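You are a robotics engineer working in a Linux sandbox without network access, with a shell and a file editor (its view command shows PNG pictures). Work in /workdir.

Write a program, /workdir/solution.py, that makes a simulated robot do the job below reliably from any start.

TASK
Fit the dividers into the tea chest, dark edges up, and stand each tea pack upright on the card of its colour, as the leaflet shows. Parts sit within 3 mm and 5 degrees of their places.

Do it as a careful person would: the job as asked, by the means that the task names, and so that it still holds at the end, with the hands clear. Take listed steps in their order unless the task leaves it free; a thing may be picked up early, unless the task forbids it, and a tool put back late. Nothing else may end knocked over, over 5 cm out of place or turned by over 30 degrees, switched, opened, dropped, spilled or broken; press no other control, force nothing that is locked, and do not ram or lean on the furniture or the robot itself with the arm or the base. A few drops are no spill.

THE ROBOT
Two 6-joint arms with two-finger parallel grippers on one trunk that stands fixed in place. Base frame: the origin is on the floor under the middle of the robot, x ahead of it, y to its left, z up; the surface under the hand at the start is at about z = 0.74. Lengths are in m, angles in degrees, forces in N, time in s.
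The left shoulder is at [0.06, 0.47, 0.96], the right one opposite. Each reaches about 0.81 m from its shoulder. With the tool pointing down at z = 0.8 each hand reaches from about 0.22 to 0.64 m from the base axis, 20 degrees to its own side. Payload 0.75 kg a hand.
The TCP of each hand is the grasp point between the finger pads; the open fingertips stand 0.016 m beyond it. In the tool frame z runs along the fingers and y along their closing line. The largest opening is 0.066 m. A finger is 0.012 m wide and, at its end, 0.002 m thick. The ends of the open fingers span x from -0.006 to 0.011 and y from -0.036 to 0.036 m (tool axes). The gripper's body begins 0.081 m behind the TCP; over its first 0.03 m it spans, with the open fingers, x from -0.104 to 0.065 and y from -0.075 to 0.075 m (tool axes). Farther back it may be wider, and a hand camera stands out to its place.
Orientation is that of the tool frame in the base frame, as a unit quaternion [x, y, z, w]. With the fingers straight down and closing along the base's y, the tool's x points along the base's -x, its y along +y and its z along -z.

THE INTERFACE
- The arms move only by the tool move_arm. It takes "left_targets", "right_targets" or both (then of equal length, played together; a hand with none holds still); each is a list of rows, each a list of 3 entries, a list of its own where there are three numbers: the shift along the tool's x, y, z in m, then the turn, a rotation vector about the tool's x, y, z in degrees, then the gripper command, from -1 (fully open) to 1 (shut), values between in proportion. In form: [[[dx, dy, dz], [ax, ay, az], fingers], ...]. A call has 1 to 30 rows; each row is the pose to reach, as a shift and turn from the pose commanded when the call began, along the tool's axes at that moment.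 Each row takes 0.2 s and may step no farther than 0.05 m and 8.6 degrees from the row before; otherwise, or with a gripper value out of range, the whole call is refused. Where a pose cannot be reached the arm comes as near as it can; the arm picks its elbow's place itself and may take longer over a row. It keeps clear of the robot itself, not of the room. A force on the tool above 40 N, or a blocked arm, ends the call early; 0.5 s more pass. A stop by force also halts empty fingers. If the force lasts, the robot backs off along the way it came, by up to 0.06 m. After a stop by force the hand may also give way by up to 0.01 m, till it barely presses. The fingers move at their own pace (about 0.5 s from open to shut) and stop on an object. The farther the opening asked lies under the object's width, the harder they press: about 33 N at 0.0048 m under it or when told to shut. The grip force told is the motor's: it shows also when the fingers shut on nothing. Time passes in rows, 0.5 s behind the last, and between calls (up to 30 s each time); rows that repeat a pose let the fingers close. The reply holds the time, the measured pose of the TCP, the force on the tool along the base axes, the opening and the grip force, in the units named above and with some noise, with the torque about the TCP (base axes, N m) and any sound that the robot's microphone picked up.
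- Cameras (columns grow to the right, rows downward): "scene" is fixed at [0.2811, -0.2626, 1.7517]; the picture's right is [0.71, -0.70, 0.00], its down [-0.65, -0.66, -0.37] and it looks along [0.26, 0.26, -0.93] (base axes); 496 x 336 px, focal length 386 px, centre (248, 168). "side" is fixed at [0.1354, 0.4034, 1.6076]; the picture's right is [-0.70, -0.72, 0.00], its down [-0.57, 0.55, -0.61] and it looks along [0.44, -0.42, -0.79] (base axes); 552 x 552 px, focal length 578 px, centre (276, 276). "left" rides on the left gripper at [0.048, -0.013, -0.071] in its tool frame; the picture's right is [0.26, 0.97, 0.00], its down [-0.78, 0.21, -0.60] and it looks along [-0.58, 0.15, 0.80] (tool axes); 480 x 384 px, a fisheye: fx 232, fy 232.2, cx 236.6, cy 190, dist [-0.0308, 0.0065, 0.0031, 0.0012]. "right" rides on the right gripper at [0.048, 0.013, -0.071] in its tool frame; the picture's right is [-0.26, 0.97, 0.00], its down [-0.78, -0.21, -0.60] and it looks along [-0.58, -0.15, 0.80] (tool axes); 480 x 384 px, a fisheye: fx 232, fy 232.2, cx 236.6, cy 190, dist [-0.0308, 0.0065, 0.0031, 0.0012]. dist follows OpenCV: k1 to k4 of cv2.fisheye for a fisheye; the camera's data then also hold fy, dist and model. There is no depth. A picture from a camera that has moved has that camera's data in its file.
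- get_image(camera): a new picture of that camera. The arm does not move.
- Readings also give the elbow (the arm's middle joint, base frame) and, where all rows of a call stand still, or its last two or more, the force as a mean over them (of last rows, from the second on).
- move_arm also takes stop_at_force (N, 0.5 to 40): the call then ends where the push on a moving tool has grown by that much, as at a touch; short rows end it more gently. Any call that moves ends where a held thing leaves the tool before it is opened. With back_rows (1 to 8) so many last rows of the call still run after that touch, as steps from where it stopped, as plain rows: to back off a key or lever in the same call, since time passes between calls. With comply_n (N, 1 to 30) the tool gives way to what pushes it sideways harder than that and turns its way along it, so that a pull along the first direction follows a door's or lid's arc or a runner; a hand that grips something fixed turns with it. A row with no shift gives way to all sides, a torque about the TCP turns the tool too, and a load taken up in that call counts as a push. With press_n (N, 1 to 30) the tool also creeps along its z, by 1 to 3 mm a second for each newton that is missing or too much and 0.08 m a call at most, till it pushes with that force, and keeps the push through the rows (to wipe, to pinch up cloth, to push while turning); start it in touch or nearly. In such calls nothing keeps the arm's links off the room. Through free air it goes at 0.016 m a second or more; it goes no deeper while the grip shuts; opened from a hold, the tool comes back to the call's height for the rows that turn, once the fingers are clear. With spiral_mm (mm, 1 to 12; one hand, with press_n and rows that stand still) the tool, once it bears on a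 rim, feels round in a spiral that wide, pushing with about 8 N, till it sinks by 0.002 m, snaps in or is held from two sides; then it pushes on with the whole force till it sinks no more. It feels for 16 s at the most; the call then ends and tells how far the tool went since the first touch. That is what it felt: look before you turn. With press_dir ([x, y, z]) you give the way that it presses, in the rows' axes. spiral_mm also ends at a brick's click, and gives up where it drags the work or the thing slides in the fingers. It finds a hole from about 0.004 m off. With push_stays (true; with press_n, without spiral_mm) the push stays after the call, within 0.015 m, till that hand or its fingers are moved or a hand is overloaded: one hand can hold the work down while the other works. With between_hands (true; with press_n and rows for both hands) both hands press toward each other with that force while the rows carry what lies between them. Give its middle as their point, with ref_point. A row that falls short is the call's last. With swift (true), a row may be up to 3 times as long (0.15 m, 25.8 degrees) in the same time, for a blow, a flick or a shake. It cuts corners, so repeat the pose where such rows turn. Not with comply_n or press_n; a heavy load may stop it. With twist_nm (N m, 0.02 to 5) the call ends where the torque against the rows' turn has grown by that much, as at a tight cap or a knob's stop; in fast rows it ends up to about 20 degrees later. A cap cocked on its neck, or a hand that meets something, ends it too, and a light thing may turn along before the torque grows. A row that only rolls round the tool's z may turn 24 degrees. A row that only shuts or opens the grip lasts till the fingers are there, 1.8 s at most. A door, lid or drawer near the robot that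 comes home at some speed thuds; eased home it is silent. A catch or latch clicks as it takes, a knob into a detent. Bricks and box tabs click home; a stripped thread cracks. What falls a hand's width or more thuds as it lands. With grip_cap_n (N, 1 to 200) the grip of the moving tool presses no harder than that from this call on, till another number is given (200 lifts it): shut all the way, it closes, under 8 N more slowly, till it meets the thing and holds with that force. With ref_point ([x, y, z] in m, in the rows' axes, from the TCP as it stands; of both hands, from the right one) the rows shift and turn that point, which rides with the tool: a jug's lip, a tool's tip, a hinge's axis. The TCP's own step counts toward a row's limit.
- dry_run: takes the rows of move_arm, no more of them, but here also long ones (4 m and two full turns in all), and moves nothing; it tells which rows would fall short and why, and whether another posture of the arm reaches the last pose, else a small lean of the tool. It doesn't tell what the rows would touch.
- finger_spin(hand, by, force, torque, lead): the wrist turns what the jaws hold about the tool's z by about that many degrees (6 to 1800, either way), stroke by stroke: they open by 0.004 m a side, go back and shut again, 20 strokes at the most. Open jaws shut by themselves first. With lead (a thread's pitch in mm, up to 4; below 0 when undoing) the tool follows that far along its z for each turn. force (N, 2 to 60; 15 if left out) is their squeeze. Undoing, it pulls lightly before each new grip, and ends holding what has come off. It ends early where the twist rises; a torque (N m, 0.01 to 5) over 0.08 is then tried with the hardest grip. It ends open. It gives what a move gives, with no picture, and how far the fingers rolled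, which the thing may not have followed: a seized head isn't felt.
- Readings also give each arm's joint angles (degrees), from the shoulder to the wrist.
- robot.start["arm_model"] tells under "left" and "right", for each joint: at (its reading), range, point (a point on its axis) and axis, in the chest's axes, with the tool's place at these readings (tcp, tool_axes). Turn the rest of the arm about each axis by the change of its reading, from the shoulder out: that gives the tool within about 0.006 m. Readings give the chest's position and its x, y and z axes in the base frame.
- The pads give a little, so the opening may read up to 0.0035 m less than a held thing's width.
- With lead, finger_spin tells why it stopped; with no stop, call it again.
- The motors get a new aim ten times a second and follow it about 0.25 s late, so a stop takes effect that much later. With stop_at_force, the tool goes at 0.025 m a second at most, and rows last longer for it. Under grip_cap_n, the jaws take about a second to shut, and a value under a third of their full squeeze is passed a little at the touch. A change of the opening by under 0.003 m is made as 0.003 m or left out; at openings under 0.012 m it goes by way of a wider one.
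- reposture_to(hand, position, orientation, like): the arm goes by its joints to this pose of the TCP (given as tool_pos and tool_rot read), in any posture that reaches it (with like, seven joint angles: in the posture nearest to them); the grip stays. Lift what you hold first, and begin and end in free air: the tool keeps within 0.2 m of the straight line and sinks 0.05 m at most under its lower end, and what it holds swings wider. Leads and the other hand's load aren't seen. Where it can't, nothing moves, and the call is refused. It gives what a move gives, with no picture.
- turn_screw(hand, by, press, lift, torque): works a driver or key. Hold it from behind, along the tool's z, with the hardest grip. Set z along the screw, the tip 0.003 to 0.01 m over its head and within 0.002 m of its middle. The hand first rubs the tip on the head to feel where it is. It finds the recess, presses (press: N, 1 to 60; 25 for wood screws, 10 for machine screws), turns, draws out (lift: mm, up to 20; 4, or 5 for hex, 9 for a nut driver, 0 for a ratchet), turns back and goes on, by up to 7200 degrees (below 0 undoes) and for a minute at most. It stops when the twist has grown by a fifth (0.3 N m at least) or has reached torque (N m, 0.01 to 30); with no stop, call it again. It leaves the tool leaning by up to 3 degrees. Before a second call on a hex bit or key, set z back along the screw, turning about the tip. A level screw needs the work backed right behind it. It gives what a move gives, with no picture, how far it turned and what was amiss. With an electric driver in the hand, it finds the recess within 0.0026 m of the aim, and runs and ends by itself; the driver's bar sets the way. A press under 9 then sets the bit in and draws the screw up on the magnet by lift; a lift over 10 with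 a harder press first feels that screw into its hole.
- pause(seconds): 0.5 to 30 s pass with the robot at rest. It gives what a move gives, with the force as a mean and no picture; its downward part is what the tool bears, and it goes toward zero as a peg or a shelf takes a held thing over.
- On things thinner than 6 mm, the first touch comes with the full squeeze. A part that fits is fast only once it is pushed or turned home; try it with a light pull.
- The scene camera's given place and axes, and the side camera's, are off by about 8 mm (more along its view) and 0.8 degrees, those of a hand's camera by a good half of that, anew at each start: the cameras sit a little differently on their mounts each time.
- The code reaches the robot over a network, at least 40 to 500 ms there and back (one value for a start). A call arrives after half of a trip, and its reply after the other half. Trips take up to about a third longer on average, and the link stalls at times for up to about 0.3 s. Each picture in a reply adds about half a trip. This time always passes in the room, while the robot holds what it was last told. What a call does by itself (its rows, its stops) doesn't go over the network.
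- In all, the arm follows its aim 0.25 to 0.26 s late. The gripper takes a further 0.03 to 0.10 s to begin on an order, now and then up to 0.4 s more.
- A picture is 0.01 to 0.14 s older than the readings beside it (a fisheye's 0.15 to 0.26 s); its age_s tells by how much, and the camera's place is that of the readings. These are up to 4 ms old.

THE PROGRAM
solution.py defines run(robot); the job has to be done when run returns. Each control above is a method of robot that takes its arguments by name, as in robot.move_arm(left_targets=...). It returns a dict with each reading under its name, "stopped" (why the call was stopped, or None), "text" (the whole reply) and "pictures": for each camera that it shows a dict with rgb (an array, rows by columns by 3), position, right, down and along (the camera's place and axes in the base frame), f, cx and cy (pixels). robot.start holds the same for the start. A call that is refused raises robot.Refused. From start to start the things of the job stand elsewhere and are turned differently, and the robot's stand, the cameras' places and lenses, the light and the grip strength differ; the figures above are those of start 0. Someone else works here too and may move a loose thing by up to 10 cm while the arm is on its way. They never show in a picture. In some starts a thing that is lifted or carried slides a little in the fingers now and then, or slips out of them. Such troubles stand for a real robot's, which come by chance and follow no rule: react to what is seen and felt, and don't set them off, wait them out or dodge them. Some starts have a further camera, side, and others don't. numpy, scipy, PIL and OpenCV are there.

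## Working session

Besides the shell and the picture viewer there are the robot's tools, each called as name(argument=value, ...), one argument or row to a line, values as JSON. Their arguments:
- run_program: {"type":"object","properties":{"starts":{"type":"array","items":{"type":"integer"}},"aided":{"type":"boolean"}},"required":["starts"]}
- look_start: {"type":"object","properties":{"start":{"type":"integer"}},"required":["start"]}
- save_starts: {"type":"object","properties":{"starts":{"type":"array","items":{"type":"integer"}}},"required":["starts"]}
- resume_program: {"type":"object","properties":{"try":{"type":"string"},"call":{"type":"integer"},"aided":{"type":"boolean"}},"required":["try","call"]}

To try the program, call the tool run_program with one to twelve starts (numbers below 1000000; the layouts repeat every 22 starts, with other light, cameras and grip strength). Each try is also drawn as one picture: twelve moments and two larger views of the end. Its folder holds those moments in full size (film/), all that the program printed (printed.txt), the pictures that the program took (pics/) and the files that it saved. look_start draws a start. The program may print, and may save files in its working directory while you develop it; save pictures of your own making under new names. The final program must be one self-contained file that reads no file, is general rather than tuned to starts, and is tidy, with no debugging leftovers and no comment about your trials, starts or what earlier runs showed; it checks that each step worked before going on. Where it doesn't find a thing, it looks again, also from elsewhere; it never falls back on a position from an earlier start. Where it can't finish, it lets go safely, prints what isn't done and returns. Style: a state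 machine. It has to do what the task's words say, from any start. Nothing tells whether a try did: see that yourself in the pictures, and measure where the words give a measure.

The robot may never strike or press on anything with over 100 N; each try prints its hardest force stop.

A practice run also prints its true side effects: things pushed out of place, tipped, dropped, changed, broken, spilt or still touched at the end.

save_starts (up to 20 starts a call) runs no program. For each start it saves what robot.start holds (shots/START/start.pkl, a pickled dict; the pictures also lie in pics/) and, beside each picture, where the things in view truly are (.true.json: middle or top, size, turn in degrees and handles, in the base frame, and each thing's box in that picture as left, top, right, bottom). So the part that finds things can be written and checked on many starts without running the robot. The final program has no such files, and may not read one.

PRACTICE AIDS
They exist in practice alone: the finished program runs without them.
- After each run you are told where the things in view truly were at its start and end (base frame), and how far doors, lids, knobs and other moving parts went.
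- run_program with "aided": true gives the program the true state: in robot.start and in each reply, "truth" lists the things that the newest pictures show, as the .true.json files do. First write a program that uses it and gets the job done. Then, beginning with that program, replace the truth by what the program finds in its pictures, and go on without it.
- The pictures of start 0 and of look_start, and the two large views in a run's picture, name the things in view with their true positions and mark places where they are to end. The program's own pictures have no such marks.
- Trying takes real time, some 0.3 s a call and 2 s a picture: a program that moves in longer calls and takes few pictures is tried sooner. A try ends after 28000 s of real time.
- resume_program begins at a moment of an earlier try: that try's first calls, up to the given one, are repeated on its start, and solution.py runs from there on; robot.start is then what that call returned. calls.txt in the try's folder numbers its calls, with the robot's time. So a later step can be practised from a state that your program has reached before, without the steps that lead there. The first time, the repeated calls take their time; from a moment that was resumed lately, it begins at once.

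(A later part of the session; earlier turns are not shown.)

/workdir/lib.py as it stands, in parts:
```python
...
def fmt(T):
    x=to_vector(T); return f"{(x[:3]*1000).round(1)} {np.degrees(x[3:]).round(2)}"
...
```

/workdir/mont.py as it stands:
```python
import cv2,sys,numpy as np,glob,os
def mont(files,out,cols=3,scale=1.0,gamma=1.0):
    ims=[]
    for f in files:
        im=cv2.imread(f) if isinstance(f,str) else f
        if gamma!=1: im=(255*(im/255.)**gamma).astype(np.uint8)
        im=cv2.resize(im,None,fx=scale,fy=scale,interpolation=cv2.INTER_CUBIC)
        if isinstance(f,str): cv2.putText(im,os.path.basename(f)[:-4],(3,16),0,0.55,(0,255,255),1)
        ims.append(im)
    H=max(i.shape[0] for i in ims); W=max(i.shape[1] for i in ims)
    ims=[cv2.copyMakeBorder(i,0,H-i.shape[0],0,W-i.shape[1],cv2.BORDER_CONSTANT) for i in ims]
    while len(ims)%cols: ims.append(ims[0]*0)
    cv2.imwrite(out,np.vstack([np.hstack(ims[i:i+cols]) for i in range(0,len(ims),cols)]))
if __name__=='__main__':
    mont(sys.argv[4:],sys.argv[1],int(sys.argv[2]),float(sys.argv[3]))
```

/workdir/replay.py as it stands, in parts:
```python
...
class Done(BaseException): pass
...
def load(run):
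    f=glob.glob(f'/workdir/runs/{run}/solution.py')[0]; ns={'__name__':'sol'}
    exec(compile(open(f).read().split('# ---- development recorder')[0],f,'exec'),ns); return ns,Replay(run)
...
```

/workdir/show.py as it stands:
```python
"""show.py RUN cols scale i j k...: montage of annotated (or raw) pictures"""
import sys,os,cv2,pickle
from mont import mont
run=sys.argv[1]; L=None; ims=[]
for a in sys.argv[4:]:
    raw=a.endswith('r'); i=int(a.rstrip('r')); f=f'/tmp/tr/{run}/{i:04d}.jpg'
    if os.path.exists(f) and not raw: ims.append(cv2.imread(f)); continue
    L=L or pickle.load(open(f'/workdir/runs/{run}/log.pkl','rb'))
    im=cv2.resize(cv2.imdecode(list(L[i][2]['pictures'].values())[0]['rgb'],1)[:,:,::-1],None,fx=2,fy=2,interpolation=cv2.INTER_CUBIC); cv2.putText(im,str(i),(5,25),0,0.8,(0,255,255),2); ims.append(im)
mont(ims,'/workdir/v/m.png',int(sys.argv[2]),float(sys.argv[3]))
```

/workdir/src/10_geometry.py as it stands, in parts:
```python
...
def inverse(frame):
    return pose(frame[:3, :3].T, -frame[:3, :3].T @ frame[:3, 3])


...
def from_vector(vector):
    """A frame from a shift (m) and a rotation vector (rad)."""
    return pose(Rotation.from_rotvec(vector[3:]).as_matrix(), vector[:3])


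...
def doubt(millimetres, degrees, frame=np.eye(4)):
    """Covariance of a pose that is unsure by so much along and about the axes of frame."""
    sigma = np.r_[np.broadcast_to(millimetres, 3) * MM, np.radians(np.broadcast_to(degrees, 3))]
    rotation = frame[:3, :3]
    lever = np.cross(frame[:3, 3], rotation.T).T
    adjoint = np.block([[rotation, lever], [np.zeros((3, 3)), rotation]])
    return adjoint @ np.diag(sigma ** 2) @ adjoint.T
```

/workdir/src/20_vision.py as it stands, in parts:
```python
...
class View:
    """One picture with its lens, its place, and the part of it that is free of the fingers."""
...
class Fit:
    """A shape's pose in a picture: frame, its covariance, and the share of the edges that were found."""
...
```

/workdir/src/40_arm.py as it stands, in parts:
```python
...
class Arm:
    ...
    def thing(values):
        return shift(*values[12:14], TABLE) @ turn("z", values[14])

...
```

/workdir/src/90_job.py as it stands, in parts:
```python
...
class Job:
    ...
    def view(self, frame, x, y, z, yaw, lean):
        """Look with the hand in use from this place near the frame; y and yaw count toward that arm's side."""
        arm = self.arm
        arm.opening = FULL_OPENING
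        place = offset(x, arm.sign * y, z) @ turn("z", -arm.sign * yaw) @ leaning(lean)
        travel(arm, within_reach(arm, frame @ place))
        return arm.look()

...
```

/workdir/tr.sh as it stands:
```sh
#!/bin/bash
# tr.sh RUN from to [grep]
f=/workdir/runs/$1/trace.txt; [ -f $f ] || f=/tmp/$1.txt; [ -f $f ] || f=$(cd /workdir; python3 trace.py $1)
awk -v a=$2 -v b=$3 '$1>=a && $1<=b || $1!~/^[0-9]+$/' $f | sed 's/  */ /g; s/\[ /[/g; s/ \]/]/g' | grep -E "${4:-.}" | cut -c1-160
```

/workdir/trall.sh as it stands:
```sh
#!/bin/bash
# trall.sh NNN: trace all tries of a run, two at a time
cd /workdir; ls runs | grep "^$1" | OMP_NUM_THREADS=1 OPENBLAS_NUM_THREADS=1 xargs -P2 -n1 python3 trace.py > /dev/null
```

run_program(
  starts=[22,23,24,25,26,27,28,29,30,31,32,33],
  aided=true,
)

```text
start 22: the program ran to its end; ended at 599 s after 385 calls; force stops 0; side effects: none; picture: runs/021_start22/film.png
truly, at the start (base frame, m): long divider middle [0.591, 0.281, 0.773], turned -82.0 degrees; short divider middle [0.413, 0.256, 0.773], turned -82.0 degrees; short divider middle [0.472, 0.265, 0.773], turned -82.0 degrees; short divider middle [0.531, 0.273, 0.773], turned -82.0 degrees; black tea pack middle [0.608, -0.383, 0.785], turned -82.0 degrees; blue tea pack middle [0.486, -0.233, 0.785], turned -86.0 degrees; green tea pack middle [0.699, -0.289, 0.785], turned -86.0 degrees; yellow tea pack middle [0.507, -0.396, 0.785], turned -83.0 degrees; red tea pack middle [0.587, -0.22, 0.785], turned -85.0 degrees; orange tea pack middle [0.688, -0.207, 0.785], turned -84.0 degrees; purple tea pack middle [0.497, -0.315, 0.785], turned -81.0 degrees; white tea pack middle [0.618, -0.302, 0.785], turned -94.0 degrees; divider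 holder middle [0.502, 0.269, 0.753], turned -82.0 degrees; divider tray middle [0.522, 0.271, 0.746], turned -82.0 degrees; cocoa drink box middle [0.319, -0.841, 0.757], turned 9.0 degrees; tea chest middle [0.516, -0.015, 0.77], turned -83.0 degrees
truly, at the end (base frame, m): long divider middle [0.516, -0.016, 0.774], turned -88.0 degrees; short divider middle [0.514, 0.032, 0.774], turned 2.0 degrees; short divider middle [0.517, -0.064, 0.774], turned 2.0 degrees; short divider middle [0.516, -0.016, 0.774], turned 2.0 degrees; black tea pack middle [0.553, 0.057, 0.792], turned -88.0 degrees; blue tea pack middle [0.553, 0.009, 0.792], turned -89.0 degrees; green tea pack middle [0.555, -0.038, 0.792], turned -88.0 degrees; yellow tea pack middle [0.556, -0.088, 0.792], turned -89.0 degrees; red tea pack middle [0.473, 0.054, 0.792], turned -88.0 degrees; orange tea pack middle [0.475, 0.006, 0.792], turned -88.0 degrees; purple tea pack middle [0.476, -0.041, 0.792], turned -87.0 degrees; white tea pack middle [0.478, -0.089, 0.792], turned -88.0 degrees; breakfast tray middle [0.364, 0.742, 0.749], turned -83.0 degrees; cocoa drink box middle [0.319, -0.841, 0.757], turned 9.0 degrees; raisin box middle [0.443, -0.825, 0.75], turned 5.0 degrees

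start 23: the program ran to its end; ended at 584 s after 408 calls; force stops 0; side effects: none; picture: runs/021_start23/film.png
truly, at the start (base frame, m): long divider middle [0.628, 0.297, 0.773], turned -92.0 degrees; short divider middle [0.448, 0.303, 0.773], turned -92.0 degrees; short divider middle [0.508, 0.301, 0.773], turned -92.0 degrees; short divider middle [0.568, 0.299, 0.773], turned -92.0 degrees; black tea pack middle [0.536, -0.372, 0.785], turned -91.0 degrees; blue tea pack middle [0.439, -0.205, 0.785], turned -95.0 degrees; green tea pack middle [0.64, -0.294, 0.785], turned -95.0 degrees; yellow tea pack middle [0.434, -0.369, 0.785], turned -92.0 degrees; red tea pack middle [0.541, -0.208, 0.785], turned -94.0 degrees; orange tea pack middle [0.643, -0.212, 0.785], turned -93.0 degrees; purple tea pack middle [0.437, -0.287, 0.785], turned -90.0 degrees; white tea pack middle [0.539, -0.29, 0.785], turned -89.0 degrees; tea chest middle [0.503, 0.006, 0.77], turned -92.0 degrees; divider holder middle [0.538, 0.3, 0.753], turned -92.0 degrees; divider tray middle [0.558, 0.299, 0.746], turned -92.0 degrees; tea tray middle [0.539, -0.29, 0.746], turned -92.0 degrees
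truly, at the end (base frame, m): long divider middle [0.5, 0.003, 0.774], turned -82.0 degrees; short divider middle [0.493, 0.05, 0.774], turned 8.0 degrees; short divider middle [0.506, -0.045, 0.774], turned 8.0 degrees; short divider middle [0.5, 0.002, 0.774], turned 8.0 degrees; black tea pack middle [0.528, 0.079, 0.792], turned -82.0 degrees; blue tea pack middle [0.534, 0.032, 0.792], turned -82.0 degrees; green tea pack middle [0.542, -0.015, 0.792], turned -82.0 degrees; yellow tea pack middle [0.548, -0.064, 0.792], turned -82.0 degrees; red tea pack middle [0.451, 0.069, 0.792], turned -82.0 degrees; orange tea pack middle [0.459, 0.021, 0.792], turned -82.0 degrees; purple tea pack middle [0.465, -0.026, 0.792], turned -82.0 degrees; white tea pack middle [0.471, -0.074, 0.792], turned -82.0 degrees; cocoa drink box middle [0.177, -0.779, 0.757], turned 0.0 degrees; raisin box middle [0.302, -0.783, 0.75], turned -4.0 degrees; cheese pack middle [0.417, -0.787, 0.75], turned -1.0 degrees; breakfast tray middle [0.473, 0.777, 0.749], turned -92.0 degrees

start 24: the program ran to its end; ended at 653 s after 417 calls; force stops 0; side effects: none; picture: runs/021_start24/film.png
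truly, at the start (base frame, m): long divider middle [0.647, 0.193, 0.773], turned -101.0 degrees; short divider middle [0.47, 0.227, 0.773], turned -101.0 degrees; short divider middle [0.529, 0.216, 0.773], turned -101.0 degrees; short divider middle [0.588, 0.204, 0.773], turned -101.0 degrees; black tea pack middle [0.478, -0.457, 0.785], turned -98.0 degrees; blue tea pack middle [0.404, -0.278, 0.785], turned -102.0 degrees; green tea pack middle [0.592, -0.392, 0.785], turned -102.0 degrees; yellow tea pack middle [0.377, -0.44, 0.785], turned -99.0 degrees; red tea pack middle [0.504, -0.295, 0.785], turned -101.0 degrees; orange tea pack middle [0.605, -0.311, 0.785], turned -100.0 degrees; purple tea pack middle [0.39, -0.359, 0.785], turned -97.0 degrees; white tea pack middle [0.503, -0.365, 0.785], turned 45.0 degrees; divider holder middle [0.558, 0.21, 0.753], turned -101.0 degrees; tea chest middle [0.494, -0.077, 0.77], turned -99.0 degrees; divider tray middle [0.578, 0.206, 0.746], turned -101.0 degrees; tea tray middle [0.491, -0.376, 0.746], turned -99.0 degrees
truly, at the end (base frame, m): long divider middle [0.488, -0.083, 0.774], turned -111.0 degrees; short divider middle [0.505, -0.038, 0.774], turned -21.0 degrees; short divider middle [0.471, -0.128, 0.774], turned -21.0 degrees; short divider middle [0.488, -0.083, 0.774], turned -21.0 degrees; black tea pack middle [0.55, -0.028, 0.792], turned -110.0 degrees; blue tea pack middle [0.532, -0.074, 0.792], turned -110.0 degrees; green tea pack middle [0.516, -0.119, 0.792], turned -111.0 degrees; yellow tea pack middle [0.498, -0.164, 0.792], turned -111.0 degrees; red tea pack middle [0.476, -0.003, 0.792], turned -110.0 degrees; orange tea pack middle [0.46, -0.046, 0.792], turned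 -110.0 degrees; purple tea pack middle [0.442, -0.091, 0.792], turned -110.0 degrees; white tea pack middle [0.425, -0.136, 0.792], turned 70.0 degrees; raisin box middle [0.193, -0.834, 0.75], turned -11.0 degrees; cocoa drink box middle [0.07, -0.813, 0.757], turned -7.0 degrees; cheese pack middle [0.306, -0.852, 0.75], turned -8.0 degrees; tea tray middle [0.491, -0.376, 0.746], turned -99.0 degrees

start 25: the program ran to its end; ended at 611 s after 374 calls; force stops 0; side effects: none; picture: runs/021_start25/film.png
truly, at the start (base frame, m): long divider middle [0.55, 0.304, 0.773], turned -76.0 degrees; short divider middle [0.375, 0.26, 0.773], turned -76.0 degrees; short divider middle [0.433, 0.275, 0.773], turned -76.0 degrees; short divider middle [0.492, 0.289, 0.773], turned -76.0 degrees; black tea pack middle [0.645, -0.385, 0.785], turned -76.0 degrees; blue tea pack middle [0.51, -0.248, 0.785], turned -80.0 degrees; green tea pack middle [0.727, -0.282, 0.785], turned -80.0 degrees; yellow tea pack middle [0.546, -0.408, 0.785], turned -77.0 degrees; red tea pack middle [0.609, -0.225, 0.785], turned -79.0 degrees; orange tea pack middle [0.708, -0.202, 0.785], turned -78.0 degrees; purple tea pack middle [0.528, -0.328, 0.785], turned -75.0 degrees; white tea pack middle [0.627, -0.305, 0.785], turned -74.0 degrees; cocoa drink box middle [0.402, -0.869, 0.757], turned 15.0 degrees; raisin box middle [0.524, -0.841, 0.75], turned 11.0 degrees; divider holder middle [0.463, 0.282, 0.753], turned -76.0 degrees; divider tray middle [0.482, 0.287, 0.746], turned -76.0 degrees
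truly, at the end (base frame, m): long divider middle [0.515, -0.027, 0.774], turned -92.0 degrees; short divider middle [0.516, 0.02, 0.774], turned -2.0 degrees; short divider middle [0.513, -0.075, 0.774], turned -2.0 degrees; short divider middle [0.515, -0.028, 0.774], turned -2.0 degrees; black tea pack middle [0.556, 0.042, 0.792], turned -92.0 degrees; blue tea pack middle [0.555, -0.005, 0.792], turned -92.0 degrees; green tea pack middle [0.555, -0.053, 0.792], turned -92.0 degrees; yellow tea pack middle [0.55, -0.101, 0.792], turned -94.0 degrees; red tea pack middle [0.478, 0.044, 0.792], turned -93.0 degrees; orange tea pack middle [0.477, -0.003, 0.792], turned -92.0 degrees; purple tea pack middle [0.475, -0.051, 0.792], turned -92.0 degrees; white tea pack middle [0.473, -0.098, 0.792], turned -93.0 degrees; breakfast tray middle [0.293, 0.711, 0.749], turned -77.0 degrees; cocoa drink box middle [0.402, -0.869, 0.757], turned 15.0 degrees

start 26: the program ran to its end; ended at 647 s after 455 calls; force stops 0; side effects: none; picture: runs/021_start26/film.png
truly, at the start (base frame, m): long divider middle [0.58, 0.294, 0.773], turned -78.0 degrees; short divider middle [0.403, 0.258, 0.773], turned -78.0 degrees; short divider middle [0.462, 0.27, 0.773], turned -78.0 degrees; short divider middle [0.521, 0.282, 0.773], turned -78.0 degrees; black tea pack middle [0.628, -0.375, 0.785], turned -80.0 degrees; blue tea pack middle [0.5, -0.23, 0.785], turned -84.0 degrees; green tea pack middle [0.715, -0.277, 0.785], turned -84.0 degrees; yellow tea pack middle [0.527, -0.391, 0.785], turned -81.0 degrees; red tea pack middle [0.601, -0.213, 0.785], turned -83.0 degrees; orange tea pack middle [0.702, -0.196, 0.785], turned -82.0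 degrees; purple tea pack middle [0.514, -0.31, 0.785], turned -79.0 degrees; white tea pack middle [0.615, -0.294, 0.785], turned -78.0 degrees; divider holder middle [0.492, 0.276, 0.753], turned -78.0 degrees; divider tray middle [0.511, 0.28, 0.746], turned -78.0 degrees; tea chest middle [0.522, -0.01, 0.77], turned -81.0 degrees; tea tray middle [0.615, -0.294, 0.746], turned -81.0 degrees
truly, at the end (base frame, m): long divider middle [0.519, -0.016, 0.774], turned -88.0 degrees; short divider middle [0.516, 0.032, 0.774], turned 3.0 degrees; short divider middle [0.521, -0.064, 0.774], turned 2.0 degrees; short divider middle [0.519, -0.016, 0.774], turned 2.0 degrees; black tea pack middle [0.554, 0.058, 0.792], turned -88.0 degrees; blue tea pack middle [0.556, 0.009, 0.792], turned -89.0 degrees; green tea pack middle [0.558, -0.038, 0.792], turned -87.0 degrees; yellow tea pack middle [0.56, -0.088, 0.792], turned -87.0 degrees; red tea pack middle [0.477, 0.054, 0.792], turned -87.0 degrees; orange tea pack middle [0.477, 0.006, 0.792], turned -87.0 degrees; purple tea pack middle [0.48, -0.042, 0.792], turned -88.0 degrees; white tea pack middle [0.482, -0.09, 0.792], turned -88.0 degrees; breakfast tray middle [0.341, 0.74, 0.749], turned -81.0 degrees; cocoa drink box middle [0.357, -0.844, 0.757], turned 11.0 degrees; raisin box middle [0.48, -0.823, 0.75], turned 7.0 degrees
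pick_part: the left arm stopped: stopped in row 5 (left hand): the held thing left the tool; the commanded pose is now the measured one

start 27: the program ran to its end; ended at 721 s after 435 calls; force stops 0; side effects: none; picture: runs/021_start27/film.png
truly, at the start (base frame, m): long divider middle [0.648, 0.236, 0.773], turned -96.0 degrees; short divider middle [0.469, 0.255, 0.773], turned -96.0 degrees; short divider middle [0.529, 0.248, 0.773], turned -96.0 degrees; short divider middle [0.588, 0.242, 0.773], turned -96.0 degrees; black tea pack middle [0.507, -0.425, 0.785], turned -95.0 degrees; blue tea pack middle [0.423, -0.251, 0.785], turned -99.0 degrees; green tea pack middle [0.617, -0.354, 0.785], turned -99.0 degrees; yellow tea pack middle [0.406, -0.414, 0.785], turned -96.0 degrees; red tea pack middle [0.524, -0.262, 0.785], turned -98.0 degrees; orange tea pack middle [0.626, -0.273, 0.785], turned -97.0 degrees; purple tea pack middle [0.414, -0.333, 0.785], turned -94.0 degrees; white tea pack middle [0.516, -0.344, 0.785], turned -93.0 degrees; tea chest middle [0.502, -0.045, 0.77], turned -96.0 degrees; tea tray middle [0.516, -0.344, 0.746], turned -96.0 degrees; divider holder middle [0.559, 0.245, 0.753], turned -96.0 degrees
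truly, at the end (base frame, m): long divider middle [0.499, -0.041, 0.774], turned -97.0 degrees; short divider middle [0.504, 0.007, 0.774], turned -7.0 degrees; short divider middle [0.493, -0.089, 0.774], turned -7.0 degrees; short divider middle [0.499, -0.041, 0.774], turned -6.0 degrees; black tea pack middle [0.545, 0.027, 0.792], turned -97.0 degrees; blue tea pack middle [0.54, -0.021, 0.792], turned -97.0 degrees; green tea pack middle [0.535, -0.068, 0.792], turned -97.0 degrees; yellow tea pack middle [0.528, -0.116, 0.792], turned -97.0 degrees; red tea pack middle [0.469, 0.035, 0.792], turned -96.0 degrees; orange tea pack middle [0.462, -0.012, 0.792], turned -96.0 degrees; purple tea pack middle [0.457, -0.059, 0.792], turned -97.0 degrees; white tea pack middle [0.452, -0.108, 0.792], turned -97.0 degrees; raisin box middle [0.244, -0.817, 0.75], turned -8.0 degrees; cocoa drink box middle [0.12, -0.804, 0.757], turned -4.0 degrees; cheese pack middle [0.358, -0.83, 0.75], turned -5.0 degrees; breakfast tray middle [0.53, 0.726, 0.749], turned -96.0 degrees

start 28: the program ran to its end; ended at 764 s after 505 calls; force stops 0; side effects: none; picture: runs/021_start28/film.png
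truly, at the start (base frame, m): long divider middle [0.647, 0.24, 0.773], turned -95.0 degrees; short divider middle [0.467, 0.256, 0.773], turned -95.0 degrees; short divider middle [0.527, 0.25, 0.773], turned -95.0 degrees; short divider middle [0.587, 0.245, 0.773], turned -95.0 degrees; black tea pack middle [0.517, -0.423, 0.785], turned -94.0 degrees; blue tea pack middle [0.43, -0.251, 0.785], turned -98.0 degrees; green tea pack middle [0.626, -0.351, 0.785], turned -98.0 degrees; yellow tea pack middle [0.416, -0.414, 0.785], turned -95.0 degrees; red tea pack middle [0.532, -0.26, 0.785], turned -97.0 degrees; orange tea pack middle [0.633, -0.269, 0.785], turned -96.0 degrees; purple tea pack middle [0.423, -0.333, 0.785], turned -93.0 degrees; white tea pack middle [0.525, -0.342, 0.785], turned -92.0 degrees; tea chest middle [0.506, -0.044, 0.77], turned -95.0 degrees; divider holder middle [0.557, 0.248, 0.753], turned -95.0 degrees; divider tray middle [0.577, 0.246, 0.746], turned -95.0 degrees; tea tray middle [0.525, -0.342, 0.746], turned -95.0 degrees
truly, at the end (base frame, m): long divider middle [0.505, -0.034, 0.774], turned -97.0 degrees; short divider middle [0.51, 0.014, 0.774], turned -7.0 degrees; short divider middle [0.499, -0.082, 0.774], turned -7.0 degrees; short divider middle [0.505, -0.033, 0.774], turned -7.0 degrees; black tea pack middle [0.553, 0.033, 0.792], turned -98.0 degrees; blue tea pack middle [0.546, -0.013, 0.792], turned -96.0 degrees; green tea pack middle [0.54, -0.063, 0.792], turned -97.0 degrees; yellow tea pack middle [0.535, -0.111, 0.792], turned -98.0 degrees; red tea pack middle [0.474, 0.043, 0.792], turned -96.0 degrees; orange tea pack middle [0.47, -0.005, 0.792], turned -96.0 degrees; purple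 tea pack middle [0.462, -0.052, 0.792], turned -97.0 degrees; white tea pack middle [0.457, -0.1, 0.792], turned -96.0 degrees; cocoa drink box middle [0.136, -0.809, 0.757], turned -3.0 degrees; raisin box middle [0.261, -0.82, 0.75], turned -7.0 degrees; cheese pack middle [0.375, -0.83, 0.75], turned -4.0 degrees; breakfast tray middle [0.52, 0.728, 0.749], turned -95.0 degrees
pick_part: the left arm stopped: stopped in row 6 (left hand): the held thing left the tool; the commanded pose is now the measured one
pick_part: the right arm stopped: stopped in row 10 (right hand): the held thing left the tool; the commanded pose is now the measured one

start 29: the program ran to its end; ended at 899 s after 517 calls; force stops 0; side effects: none; picture: runs/021_start29/film.png
truly, at the start (base frame, m): long divider middle [0.696, 0.295, 0.773], turned -100.0 degrees; short divider middle [0.518, 0.327, 0.773], turned -100.0 degrees; short divider middle [0.578, 0.317, 0.773], turned -100.0 degrees; short divider middle [0.637, 0.306, 0.773], turned -100.0 degrees; black tea pack middle [0.507, -0.354, 0.785], turned -99.0 degrees; blue tea pack middle [0.436, -0.174, 0.785], turned -103.0 degrees; green tea pack middle [0.622, -0.291, 0.785], turned -103.0 degrees; yellow tea pack middle [0.407, -0.335, 0.785], turned -100.0 degrees; red tea pack middle [0.536, -0.192, 0.785], turned -102.0 degrees; orange tea pack middle [0.637, -0.21, 0.785], turned -101.0 degrees; purple tea pack middle [0.422, -0.255, 0.785], turned -98.0 degrees; white tea pack middle [0.496, -0.276, 0.785], turned 18.0 degrees; tea chest middle [0.53, 0.025, 0.77], turned -100.0 degrees; tea tray middle [0.522, -0.273, 0.746], turned -100.0 degrees
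truly, at the end (base frame, m): long divider middle [0.522, 0.024, 0.774], turned -83.0 degrees; short divider middle [0.516, 0.071, 0.774], turned 7.0 degrees; short divider middle [0.527, -0.023, 0.774], turned 7.0 degrees; short divider middle [0.522, 0.024, 0.774], turned 7.0 degrees; black tea pack middle [0.552, 0.099, 0.792], turned 97.0 degrees; blue tea pack middle [0.557, 0.051, 0.792], turned -83.0 degrees; green tea pack middle [0.563, 0.004, 0.792], turned -83.0 degrees; yellow tea pack middle [0.568, -0.043, 0.792], turned -83.0 degrees; red tea pack middle [0.474, 0.091, 0.792], turned -83.0 degrees; orange tea pack middle [0.479, 0.042, 0.792], turned -83.0 degrees; purple tea pack middle [0.484, -0.004, 0.792], turned -84.0 degrees; white tea pack middle [0.491, -0.052, 0.792], turned 97.0 degrees; raisin box middle [0.217, -0.726, 0.75], turned -12.0 degrees; cocoa drink box middle [0.094, -0.704, 0.757], turned -8.0 degrees; cheese pack middle [0.33, -0.746, 0.75], turned -9.0 degrees
pick_part: the left arm stopped: stopped in row 6 (left hand): the held thing left the tool; the commanded pose is now the measured one

start 30: the program ran to its end; ended at 251 s after 153 calls; force stops 0; side effects: none; picture: runs/021_start30/film.png
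truly, at the start (base frame, m): long divider middle [0.612, 0.272, 0.773], turned -93.0 degrees; short divider middle [0.433, 0.28, 0.773], turned -93.0 degrees; short divider middle [0.493, 0.278, 0.773], turned -93.0 degrees; short divider middle [0.553, 0.275, 0.773], turned -93.0 degrees; black tea pack middle [0.525, -0.371, 0.785], turned -91.0 degrees; blue tea pack middle [0.429, -0.204, 0.785], turned -95.0 degrees; green tea pack middle [0.63, -0.293, 0.785], turned -95.0 degrees; yellow tea pack middle [0.423, -0.368, 0.785], turned -92.0 degrees; red tea pack middle [0.53, -0.207, 0.785], turned -94.0 degrees; orange tea pack middle [0.632, -0.211, 0.785], turned -93.0 degrees; purple tea pack middle [0.426, -0.286, 0.785], turned -90.0 degrees; white tea pack middle [0.528, -0.289, 0.785], turned -89.0 degrees; tea chest middle [0.493, 0.007, 0.77], turned -92.0 degrees; divider holder middle [0.523, 0.276, 0.753], turned -93.0 degrees; tea tray middle [0.528, -0.289, 0.746], turned -92.0 degrees; divider tray middle [0.543, 0.275, 0.746], turned -93.0 degrees
truly, at the end (base frame, m): long divider middle [0.612, 0.272, 0.773], turned -93.0 degrees; short divider middle [0.433, 0.28, 0.773], turned -93.0 degrees; short divider middle [0.493, 0.278, 0.773], turned -93.0 degrees; short divider middle [0.553, 0.275, 0.773], turned -93.0 degrees; black tea pack middle [0.525, -0.371, 0.785], turned -91.0 degrees; blue tea pack middle [0.429, -0.204, 0.785], turned -95.0 degrees; green tea pack middle [0.63, -0.293, 0.785], turned -95.0 degrees; yellow tea pack middle [0.423, -0.368, 0.785], turned -92.0 degrees; red tea pack middle [0.53, -0.207, 0.785], turned -94.0 degrees; orange tea pack middle [0.632, -0.211, 0.785], turned -93.0 degrees; purple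 tea pack middle [0.426, -0.286, 0.785], turned -90.0 degrees; white tea pack middle [0.528, -0.289, 0.785], turned -89.0 degrees; cocoa drink box middle [0.166, -0.777, 0.757], turned 0.0 degrees; raisin box middle [0.29, -0.781, 0.75], turned -4.0 degrees; cheese pack middle [0.405, -0.785, 0.75], turned -1.0 degrees; breakfast tray middle [0.464, 0.779, 0.749], turned -92.0 degrees
calibrate: the views of the chest do not agree
calibrate: the views of the chest do not agree
calibrate: the views of the chest do not agree
calibrate: the views of the chest do not agree
Not done: the long divider is not in its place.
Not done: the short divider is not in its place.
Not done: the short divider is not in its place.
Not done: the short divider is not in its place.
Not done: the black pack is not in its place.
Not done: the blue pack is not in its place.
Not done: the green pack is not in its place.
Not done: the yellow pack is not in its place.
Not done: the red pack is not in its place.
Not done: the orange pack is not in its place.
Not done: the purple pack is not in its place.
Not done: the white pack is not in its place.

start 31: the program ran to its end; ended at 601 s after 409 calls; force stops 0; side effects: none; picture: runs/021_start31/film.png
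truly, at the start (base frame, m): long divider middle [0.635, 0.322, 0.773], turned -94.0 degrees; short divider middle [0.455, 0.333, 0.773], turned -94.0 degrees; short divider middle [0.515, 0.329, 0.773], turned -94.0 degrees; short divider middle [0.575, 0.326, 0.773], turned -94.0 degrees; black tea pack middle [0.536, -0.364, 0.785], turned -92.0 degrees; blue tea pack middle [0.442, -0.195, 0.785], turned -96.0 degrees; green tea pack middle [0.642, -0.287, 0.785], turned -96.0 degrees; yellow tea pack middle [0.434, -0.359, 0.785], turned -93.0 degrees; red tea pack middle [0.544, -0.2, 0.785], turned -95.0 degrees; orange tea pack middle [0.646, -0.205, 0.785], turned -94.0 degrees; purple tea pack middle [0.438, -0.277, 0.785], turned -91.0 degrees; white tea pack middle [0.559, -0.303, 0.785], turned 85.0 degrees; tea chest middle [0.509, 0.015, 0.77], turned -93.0 degrees; divider holder middle [0.545, 0.328, 0.753], turned -94.0 degrees; tea tray middle [0.54, -0.282, 0.746], turned -93.0 degrees; divider tray middle [0.565, 0.326, 0.746], turned -94.0 degrees
truly, at the end (base frame, m): long divider middle [0.505, 0.015, 0.774], turned -79.0 degrees; short divider middle [0.495, 0.062, 0.774], turned 12.0 degrees; short divider middle [0.514, -0.032, 0.774], turned 11.0 degrees; short divider middle [0.505, 0.015, 0.774], turned 11.0 degrees; black tea pack middle [0.527, 0.092, 0.792], turned -79.0 degrees; blue tea pack middle [0.538, 0.046, 0.792], turned -79.0 degrees; green tea pack middle [0.548, -0.001, 0.792], turned -79.0 degrees; yellow tea pack middle [0.557, -0.048, 0.792], turned -79.0 degrees; red tea pack middle [0.452, 0.077, 0.792], turned -79.0 degrees; orange tea pack middle [0.462, 0.03, 0.792], turned -78.0 degrees; purple tea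 pack middle [0.471, -0.017, 0.792], turned -79.0 degrees; white tea pack middle [0.48, -0.064, 0.792], turned 102.0 degrees; cocoa drink box middle [0.171, -0.765, 0.757], turned -1.0 degrees; raisin box middle [0.296, -0.771, 0.75], turned -5.0 degrees; cheese pack middle [0.411, -0.777, 0.75], turned -2.0 degrees; breakfast tray middle [0.492, 0.786, 0.749], turned -93.0 degrees

start 32: the program ran to its end; ended at 762 s after 466 calls; force stops 0; side effects: none; picture: runs/021_start32/film.png
truly, at the start (base frame, m): long divider middle [0.63, 0.312, 0.773], turned -87.0 degrees; short divider middle [0.45, 0.303, 0.773], turned -87.0 degrees; short divider middle [0.51, 0.306, 0.773], turned -87.0 degrees; short divider middle [0.57, 0.309, 0.773], turned -87.0 degrees; black tea pack middle [0.593, -0.363, 0.785], turned -86.0 degrees; blue tea pack middle [0.483, -0.204, 0.785], turned -90.0 degrees; green tea pack middle [0.691, -0.276, 0.785], turned -90.0 degrees; yellow tea pack middle [0.491, -0.368, 0.785], turned -87.0 degrees; red tea pack middle [0.585, -0.199, 0.785], turned -89.0 degrees; orange tea pack middle [0.687, -0.194, 0.785], turned -88.0 degrees; purple tea pack middle [0.487, -0.286, 0.785], turned -85.0 degrees; white tea pack middle [0.6, -0.274, 0.785], turned -102.0 degrees; cocoa drink box middle [0.269, -0.797, 0.757], turned 5.0 degrees; raisin box middle [0.394, -0.791, 0.75], turned 1.0 degrees; cheese pack middle [0.509, -0.785, 0.75], turned 4.0 degrees; tea chest middle [0.53, 0.012, 0.77], turned -87.0 degrees
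truly, at the end (base frame, m): long divider middle [0.526, 0.007, 0.774], turned -84.0 degrees; short divider middle [0.521, 0.055, 0.774], turned 7.0 degrees; short divider middle [0.532, -0.04, 0.774], turned 6.0 degrees; short divider middle [0.526, 0.007, 0.774], turned 6.0 degrees; black tea pack middle [0.556, 0.084, 0.792], turned -84.0 degrees; blue tea pack middle [0.563, 0.036, 0.792], turned -83.0 degrees; green tea pack middle [0.569, -0.012, 0.792], turned -83.0 degrees; yellow tea pack middle [0.572, -0.061, 0.792], turned -84.0 degrees; red tea pack middle [0.479, 0.075, 0.792], turned -84.0 degrees; orange tea pack middle [0.485, 0.027, 0.792], turned -83.0 degrees; purple tea pack middle [0.489, -0.021, 0.792], turned -82.0 degrees; white tea pack middle [0.495, -0.068, 0.792], turned -84.0 degrees; cocoa drink box middle [0.269, -0.797, 0.757], turned 5.0 degrees; raisin box middle [0.394, -0.791, 0.75], turned 1.0 degrees; breakfast tray middle [0.437, 0.778, 0.749], turned -87.0 degrees; cheese pack middle [0.509, -0.785, 0.75], turned 4.0 degrees

start 33: the program ran to its end; ended at 657 s after 402 calls; force stops 0; side effects: none; picture: runs/021_start33/film.png
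truly, at the start (base frame, m): long divider middle [0.602, 0.33, 0.773], turned -87.0 degrees; short divider middle [0.422, 0.321, 0.773], turned -87.0 degrees; short divider middle [0.482, 0.324, 0.773], turned -87.0 degrees; short divider middle [0.542, 0.327, 0.773], turned -87.0 degrees; black tea pack middle [0.56, -0.344, 0.785], turned -87.0 degrees; blue tea pack middle [0.453, -0.183, 0.785], turned -91.0 degrees; green tea pack middle [0.659, -0.259, 0.785], turned -91.0 degrees; yellow tea pack middle [0.458, -0.347, 0.785], turned -88.0 degrees; red tea pack middle [0.555, -0.18, 0.785], turned -90.0 degrees; orange tea pack middle [0.657, -0.177, 0.785], turned -89.0 degrees; purple tea pack middle [0.455, -0.265, 0.785], turned -86.0 degrees; white tea pack middle [0.557, -0.262, 0.785], turned -85.0 degrees; raisin box middle [0.368, -0.773, 0.75], turned 1.0 degrees; cocoa drink box middle [0.243, -0.78, 0.757], turned 5.0 degrees; cheese pack middle [0.483, -0.767, 0.75], turned 4.0 degrees; tea chest middle [0.502, 0.03, 0.77], turned -87.0 degrees
truly, at the end (base frame, m): long divider middle [0.496, 0.025, 0.774], turned -75.0 degrees; short divider middle [0.483, 0.071, 0.774], turned 15.0 degrees; short divider middle [0.508, -0.021, 0.774], turned 15.0 degrees; short divider middle [0.496, 0.025, 0.774], turned 15.0 degrees; black tea pack middle [0.514, 0.104, 0.792], turned -75.0 degrees; blue tea pack middle [0.526, 0.059, 0.792], turned -76.0 degrees; green tea pack middle [0.539, 0.012, 0.792], turned -75.0 degrees; yellow tea pack middle [0.552, -0.035, 0.792], turned -75.0 degrees; red tea pack middle [0.439, 0.084, 0.792], turned -75.0 degrees; orange tea pack middle [0.45, 0.038, 0.792], turned -76.0 degrees; purple tea pack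 middle [0.464, -0.008, 0.792], turned -76.0 degrees; white tea pack middle [0.477, -0.055, 0.792], turned -75.0 degrees; cocoa drink box middle [0.243, -0.78, 0.757], turned 5.0 degrees; raisin box middle [0.368, -0.773, 0.75], turned 1.0 degrees; breakfast tray middle [0.408, 0.796, 0.749], turned -87.0 degrees; cheese pack middle [0.483, -0.767, 0.75], turned 4.0 degrees
```

```bash
cd /workdir && ./trall.sh 021; python3 cmp.py $(ls runs | grep ^021); echo; ./tr.sh 021_start30 0 36 "fit|mount|PRINT"; grep -h -B60 "left the tool" runs/021*/trace.txt | grep -E "STATE pick|PRINT" | grep -B1 PRINT | grep STATE; grep -c "STATE adjust" runs/021*/trace.txt | sed 's/.*start//; s/.trace.txt//' | tr '\n' ' '; grep -c "SLID" runs/021*/trace.txt | sed 's/.*start//; s/.trace.txt//' | tr '\n' ' '; grep -h " bias" runs/02[01]*/trace.txt | sed 's/array//g; s/  */ /g'
```

```text
021_start22 8 worst 2.1; 021_start23 8 worst 1.5; 021_start24 8 worst 1.3; 021_start25 8 worst 2.3; 021_start26 8 worst 1.5; 021_start27 8 worst 1.3; 021_start28 8 worst 1.8; 021_start29 8 worst 1.8; 021_start30 0 worst 0.0; 021_start31 8 worst 1.6; 021_start32 8 worst 2.1; 021_start33 8 worst 1.8; vision-truth, truth: mean [ 0.1  0.3 -0.3 -0.3] sd [0.3 0.5 0.7 0.7]

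 8 mount None [-1.4 -1.8 4.4] [0.28 -0.1 -0.1]
 10 fit chest q=0.58 n=518 d= [-4.1 -6.4 -0.3] [2.17 1.65 2.78]
 10 fit chest q=0.58 n=518 d= [-4.1 -6.4 -0.3] [2.17 1.65 2.78]
 10 fit chest q=0.48 n=500 d= [0.6 -5. 2.7] [-2.06 1.87 2.43]
 12 fit chest q=0.56 n=626 d= [-0.1 1.3 11.7] [-0.24 -1.2 -0.98]
 12 fit chest q=0.56 n=626 d= [-0.1 1.3 11.7] [-0.24 -1.2 -0.98]
 12 fit chest q=0.44 n=563 d= [14.9 10.2 1.9] [-3.21 0.09 1.24]
 14 fit chest q=0.53 n=682 d= [3.2 -0.6 -5.4] [0.33 -0.14 1.36]
 14 fit chest q=0.53 n=682 d= [3.2 -0.6 -5.4] [0.33 -0.14 1.36]
 14 fit chest q=0.92 n=554 d= [-1.3 4.2 7.5] [2.16 0.09 1.27]
 16 fit chest q=0.84 n=666 d= [4.5 -3.2 2.9] [1.04 -0.62 -0.34]
 25 mount None [-2.9 0.9 0.] [-0.38 -0.23 -0.2]
 27 fit chest q=0.88 n=499 d= [-5.3 -1.2 -16.9] [-4.62 3.98 2.26]
 29 fit chest q=0.86 n=573 d= [9.3 -2.1 7.9] [-0.09 -0.18 0.47]
 31 fit chest q=0.88 n=639 d= [-12.7 -10.9 -2.3] [-0.76 0.28 -1.25]
 33 fit chest q=0.84 n=640 d= [9.4 -0. 7.3] [-0.07 -0.48 0.29]
 35 PRINT calibrate: the views of the chest do not agree
 134 STATE pick_part short divider t=213
  92 STATE pick_part short divider t=155
 221 STATE pick_part black pack t=359
  65 STATE pick_part long divider t=120
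22:0 23:0 24:0 25:0 26:0 27:0 28:0 29:1 30:0 31:0 32:2 33:0 22:0 23:0 24:0 25:0 26:1 27:0 28:1 29:4 30:0 31:0 32:0 33:3  35 bias [([ 1.06, 0.11, 0.39, -1.76, -2.11, 3.02]), ([ 0.77, 0.39, -0.06, -2.67, 0.01, 0.76])]
 35 bias [([-0.74, -0.08, 0.37, 1.69, 0.2 , -3.02]), ([ 0.27, -0.26, 0.59, -0.54, -0.91, 1.29])]
 35 bias [([-0.94, -0.01, 0.24, 1.7 , 2.58, -3.14]), ([ 0.79, -0.3 , 0.96, -1.61, -0.19, -1.72])]
 35 bias [([ 0.49, 0.1 , 0.18, -1.39, -1.14, 0.37]), ([-0.48, 0.1 , -0.03, 1.8 , -1.1 , 0.33])]
 35 bias [([-0.56, -0.24, 0.39, 2.15, -0.02, 1.91]), ([-1.31, 0.08, 0.25, 2.2 , 2. , -0.72])]
 35 bias [([ 0.72, 0.03, 0.69, -1.16, -0.89, 0.81]), ([-0.08, -0.05, 0.53, -0.52, 1.06, -0.54])]
 35 bias [([ 0.53, 0.09, 0.28, -0.72, -0.87, 0.21]), ([-1.45, -0.28, 0.76, 2.95, 0.34, -2.41])]
 35 bias [([ 0.32, 0.02, 0.07, 0.68, -2.26, 0.83]), ([ 0.42, 0.18, 0.41, -2.63, -0.01, -2.23])]
 35 bias [([ 0.2 , 0.08, 0.23, -1.02, -0.67, 2.32]), ([ 0.44, 0.11, 0.51, -0.59, -1.9 , -2.2 ])]
 35 bias [([ 1.21, 0.17, 0.31, -2.5 , -3.98, -0.73]), ([-0.68, -0.2 , 0.51, 1.59, -2.53, -0.29])]
 35 bias [([ 0.09, -0.1 , 0.61, 0.49, -1.5 , 1.47]), ([-0.74, -0.04, 0.54, 0.84, 0.51, 0.61])]
 35 bias [([-0.48, 0.01, 0.75, -1.87, -0.29, -0.69]), ([-0.32, -0.1 , 0.12, 2.84, -3.25, -1.02])]
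 35 bias [([-0.71, -0.01, 0.69, 0.72, -0.27, -0.84]), ([ 1.36, 0.22, 0.39, -2.72, -2.39, 0.35])]
 35 bias [([ 1.29, 0.12, 0.4 , -1.78, -2.82, -0.55]), ([-0.06, 0.22, 0.34, -1.1 , 0.05, -0.4 ])]
 35 bias [([ 1.59, -0.04, 0.37, -1.5 , -2.58, 0.08]), ([-1.29, -0.12, 0.62, 0.79, 2.02, 1.57])]
 35 bias [([ 1.15, 0.22, 0.45, -2.91, 0.05, 1.68]), ([ 1.44, 0.2 , 0.37, -3.77, 0.16, 1.25])]
 35 bias [([-0.07, -0.06, 0.65, -0.38, -0.87, 0.81]), ([-1.05, -0.13, 0.54, 3. , -0.91, -0.12])]
 35 bias [([-0.18, -0.14, 0.72, -0.61, -0.31, -2.61]), ([-1.18, -0.31, 0.76, 3.65, -1.27, -3.57])]
 35 bias [([-0.29, -0.17, 0.25, -0.12, 1.58, -3.08]), ([ 0.2 , -0.25, 0.76, 0.3 , -0.82, -4.62])]
 35 bias [([ 1.17, 0.26, 0.16, -4.14, -1.5 , -1.87]), ([-0.43, 0. , 0.17, 2.33, -2.54, -0.78])]
 35 bias [([ 0.74, -0.02, 0.57, -1.83, -0.91, -1.08]), ([-1.54, -0.11, 0.25, 3.57, 1.01, 1.96])]
 35 bias [([ 1.09, 0.13, 0.3 , -1.83, -2.09, 3.08]), ([ 0.73, 0.35, 0.01, -2.68, -0.02, 0.82])]
 35 bias [([-0.73, -0.15, 0.53, 1.67, 0.09, -3.07]), ([ 0.4 , -0.21, 0.63, -0.55, -0.95, 1.58])]
```

```bash
cd /workdir && python3 show.py 021_start30 2 0.75 10 12; cat > first.py <<'E'
"""collect the rough chest locates of the calibration"""
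import sys,replay,pickle,os,glob,numpy as np
out=[]
for run in sorted(os.listdir('runs')):
    if not run.startswith(('019','020','021')): continue
    ns,rob=replay.load(run); L=ns['World'].locate
    def loc(w,view,thing,rough=False):
        s=thing.frame; L(w,view,thing,rough)
        if rob.i in(10,27) or run.endswith('30'): out.append(dict(run=run,i=rob.i,view={**view.__dict__,'rgb':view.rgb.astype(np.float16)},start=s,end=thing.frame))
        if rob.i>=27: raise replay.Done('')
    ns['World'].locate=loc
    try: ns['run'](rob)
    except replay.Done: pass
pickle.dump(out,open('/tmp/first.pkl','wb'))
E
python3 first.py; cat > t_first.py <<'E'
from lib import *
rng=np.random.default_rng(1); tot=[]
for d in pickle.load(open('/tmp/first.pkl','rb')):
    v=View.__new__(View); v.__dict__=d['view']; v.rgb=v.rgb.astype(np.float32)
    F=[Fit(v,chest_shape,d['start']@from_vector(rng.normal(size=6)*np.repeat([.008,.02],3)*(k>0)),doubt(12,3)) for k in range(5)]
    q=np.array([f.quality for f in F]); b=F[q.argmax()]; tot.append(q>.75)
    if q.min()<.75: print(d['run'],d['i'],q,fmt(inverse(d['start'])@b.frame))
print(np.mean(tot,0))
E
time python3 t_first.py
```

```text
019_start7 27 [0.92 0.63 0.92 0.92 0.92] [-12.7  24.5   0.9] [0.59 3.77 4.52]
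019_start9 10 [0.6  0.97 0.97 0.6  0.97] [12.1 35.2 10.2] [-0.76 -3.38  4.25]
020_start19 10 [0.9  0.9  0.9  0.9  0.62] [ -2.9 -35.5   1.1] [-2.64 -0.35  1.41]
020_start19 27 [0.95 0.63 0.66 0.96 0.95] [-4.2 31.7 -2.3] [3.65 3.25 1.52]
021_start30 10 [0.58 0.58 0.58 0.58 0.95] [-5.  41.7  0.2] [2.05 1.19 2.79]
021_start30 12 [0.56 0.56 0.56 0.56 0.56] [-0.   1.4 11.6] [-0.24 -1.23 -0.99]
021_start30 14 [0.53 0.53 0.53 0.53 0.53] [ 3.2 -0.6 -5.5] [ 0.32 -0.16  1.35]
[0.93 0.91 0.93 0.93 0.95]
real	0m41.584s
user	1m17.802s
sys	0m2.224s
```

View /workdir/v/m.png

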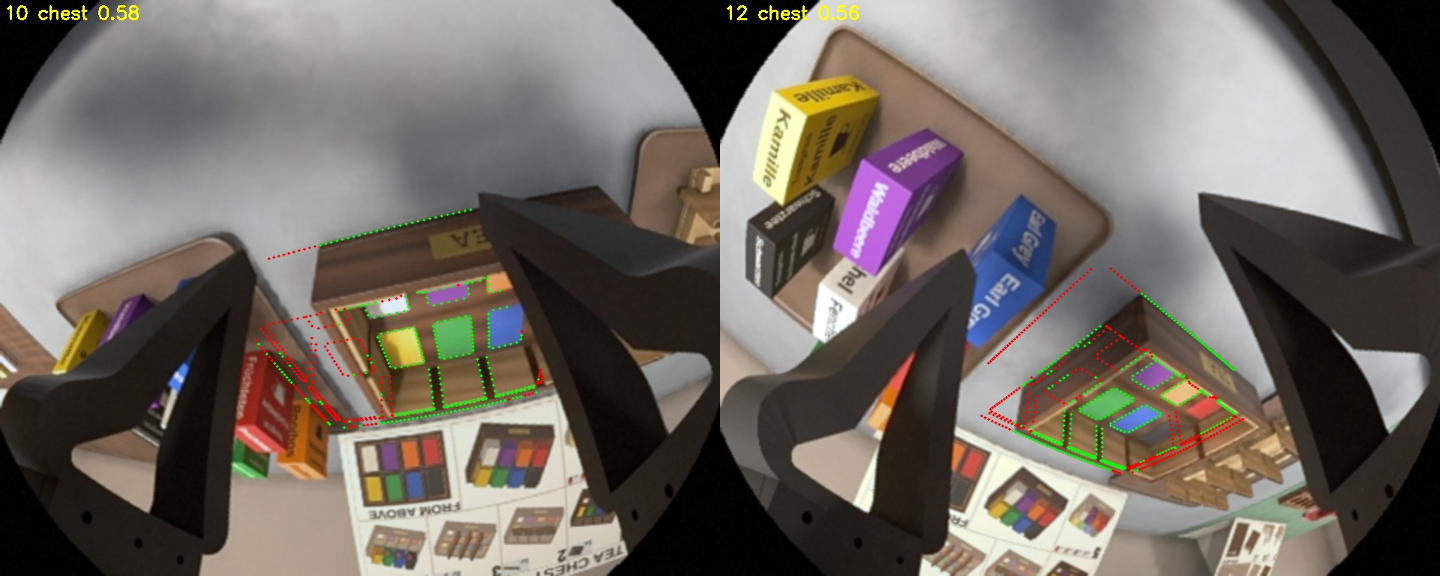

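```bash
cd /workdir && cat moved.py; python3 moved.py $(ls runs | grep -E "^0(19|2)") 2>&1 | cut -c1-220 | head -40
```

```text
"""moved.py RUN...: things whose true place changed while far from both hands"""
import sys,pickle,numpy as np
for run in sys.argv[1:]:
    L=pickle.load(open(f'runs/{run}/log.pkl','rb')); last={}; path=[]
    for i,(n,kw,r) in enumerate(L):
        if not isinstance(r,dict): continue
        if 'left_tool_pos' in r: path+=[(i,*r['left_tool_pos']),(i,*r['right_tool_pos'])]
        for t in (r['pictures'] and r.get('truth')) or []:
            if t['name']=='short divider': continue
            if t['name'] in last:
                j,c=last[t['name']]; d=np.linalg.norm(np.subtract(c,t['centre']))
                near=min([np.linalg.norm(np.subtract(p[1:],c)) for p in path if p[0]>=j-1])
                if d>.003 and near>max(t['size'])/2+.03 and abs(c[2]-.792)>1e-4 and abs(c[2]-.774)>1e-4 and not('divider' in t['name'] and any(p[3]<.77 for p in path if p[0]>=j-1)): print(run,t['name'],j,i,c,t['centre'],'%.2f'%near)
            last[t['name']]=i,t['centre']
```

```bash
cd /workdir && for r in 020_start10 020_start12 020_start21 021_start26 021_start28 021_start29; do echo $r; grep -A22 "STATE seek_part" runs/$r/trace.txt | grep -E "fit " | sed 's/  */ /g' | awk '{k=$1; c[k]++; if(c[k]==3) print}' ; done; python3 - <<'E'
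import pickle
L=pickle.load(open('runs/021_start28/log.pkl','rb'))
for i,(n,kw,r) in enumerate(L):
    if isinstance(r,dict) and r.get('stopped'): print(i,[l for l in r['text'].split('\n') if not l.startswith(('left_','right_','chest'))], L[i-1][2]['right_tool_pos'],r['right_tool_pos'],L[i-1][2]['left_tool_pos'],r['left_tool_pos'])
E
```

```text
020_start10
 157 fit short divider q=0.84 n=192 d= [-1. 3.5 -0.4] [-0.59 -0.37 -0.59]
020_start12
 187 fit short divider q=0.84 n=185 d= [-5.3 -8.9 0.4] [ 5.48 -1.44 0.16]
 195 fit short divider q=0.54 n=163 d= [0.2 0.3 2.6] [ 1.23 0.16 -0.22]
020_start21
 103 fit short divider q=0.78 n=191 d= [-0.2 -2.5 -0. ] [ 0.81 -0.28 0.45]
 105 fit short divider q=0.80 n=177 d= [-2.2 0.7 -0.5] [ 0.18 0.04 -0.3 ]
 488 fit white pack q=0.00 n=60 d= [ 0. -0. 0.] [0. 0. 0.]
 490 fit chest q=0.78 n=161 d= [ 0.1 0. -0.2] [0.02 0.01 0.01]
021_start26
 153 fit short divider q=0.88 n=186 d= [-0.8 1.9 -0.3] [-7.03 -0.04 -0.61]
021_start28
 110 fit short divider q=0.79 n=186 d= [ 0.7 2.6 -0.1] [-1.1 -0.48 -0.44]
 112 fit short divider q=0.75 n=179 d= [-3.3 -1. -0.8] [ 0.01 -0.13 0.72]
 243 fit black pack q=0.90 n=153 d= [ 5.4 -2.7 -0.3] [ 0.37 -0.16 -0.38]
021_start29
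 85 fit long divider q=0.80 n=223 d= [-2.8 3.5 -0.2] [-0.53 -0.21 -0.19]
 87 fit long divider q=0.76 n=151 d= [ 0.2 -1.4 -0.1] [ 1.9 -0.01 0.49]
101 ['time: 167.8', "left joints allow a turn about the tool's z of: [100.0, -250.0]", 'stopped in row 6 (left hand): the held thing left the tool; the commanded pose is now the measured one'] [0.2205, -0.6198, 0.997] [0.2205, -0.6198, 0.997] [0.5386, 0.2796, 0.7885] [0.5377, 0.2801, 0.839]
234 ['time: 380.4', "right joints allow a turn about the tool's z of: [150.0, -190.0]", 'stopped in row 10 (right hand): the held thing left the tool; the commanded pose is now the measured one'] [0.5191, -0.4224, 0.8166] [0.5184, -0.4226, 0.9171] [0.2204, 0.6191, 0.9966] [0.2207, 0.6189, 0.9966]
```

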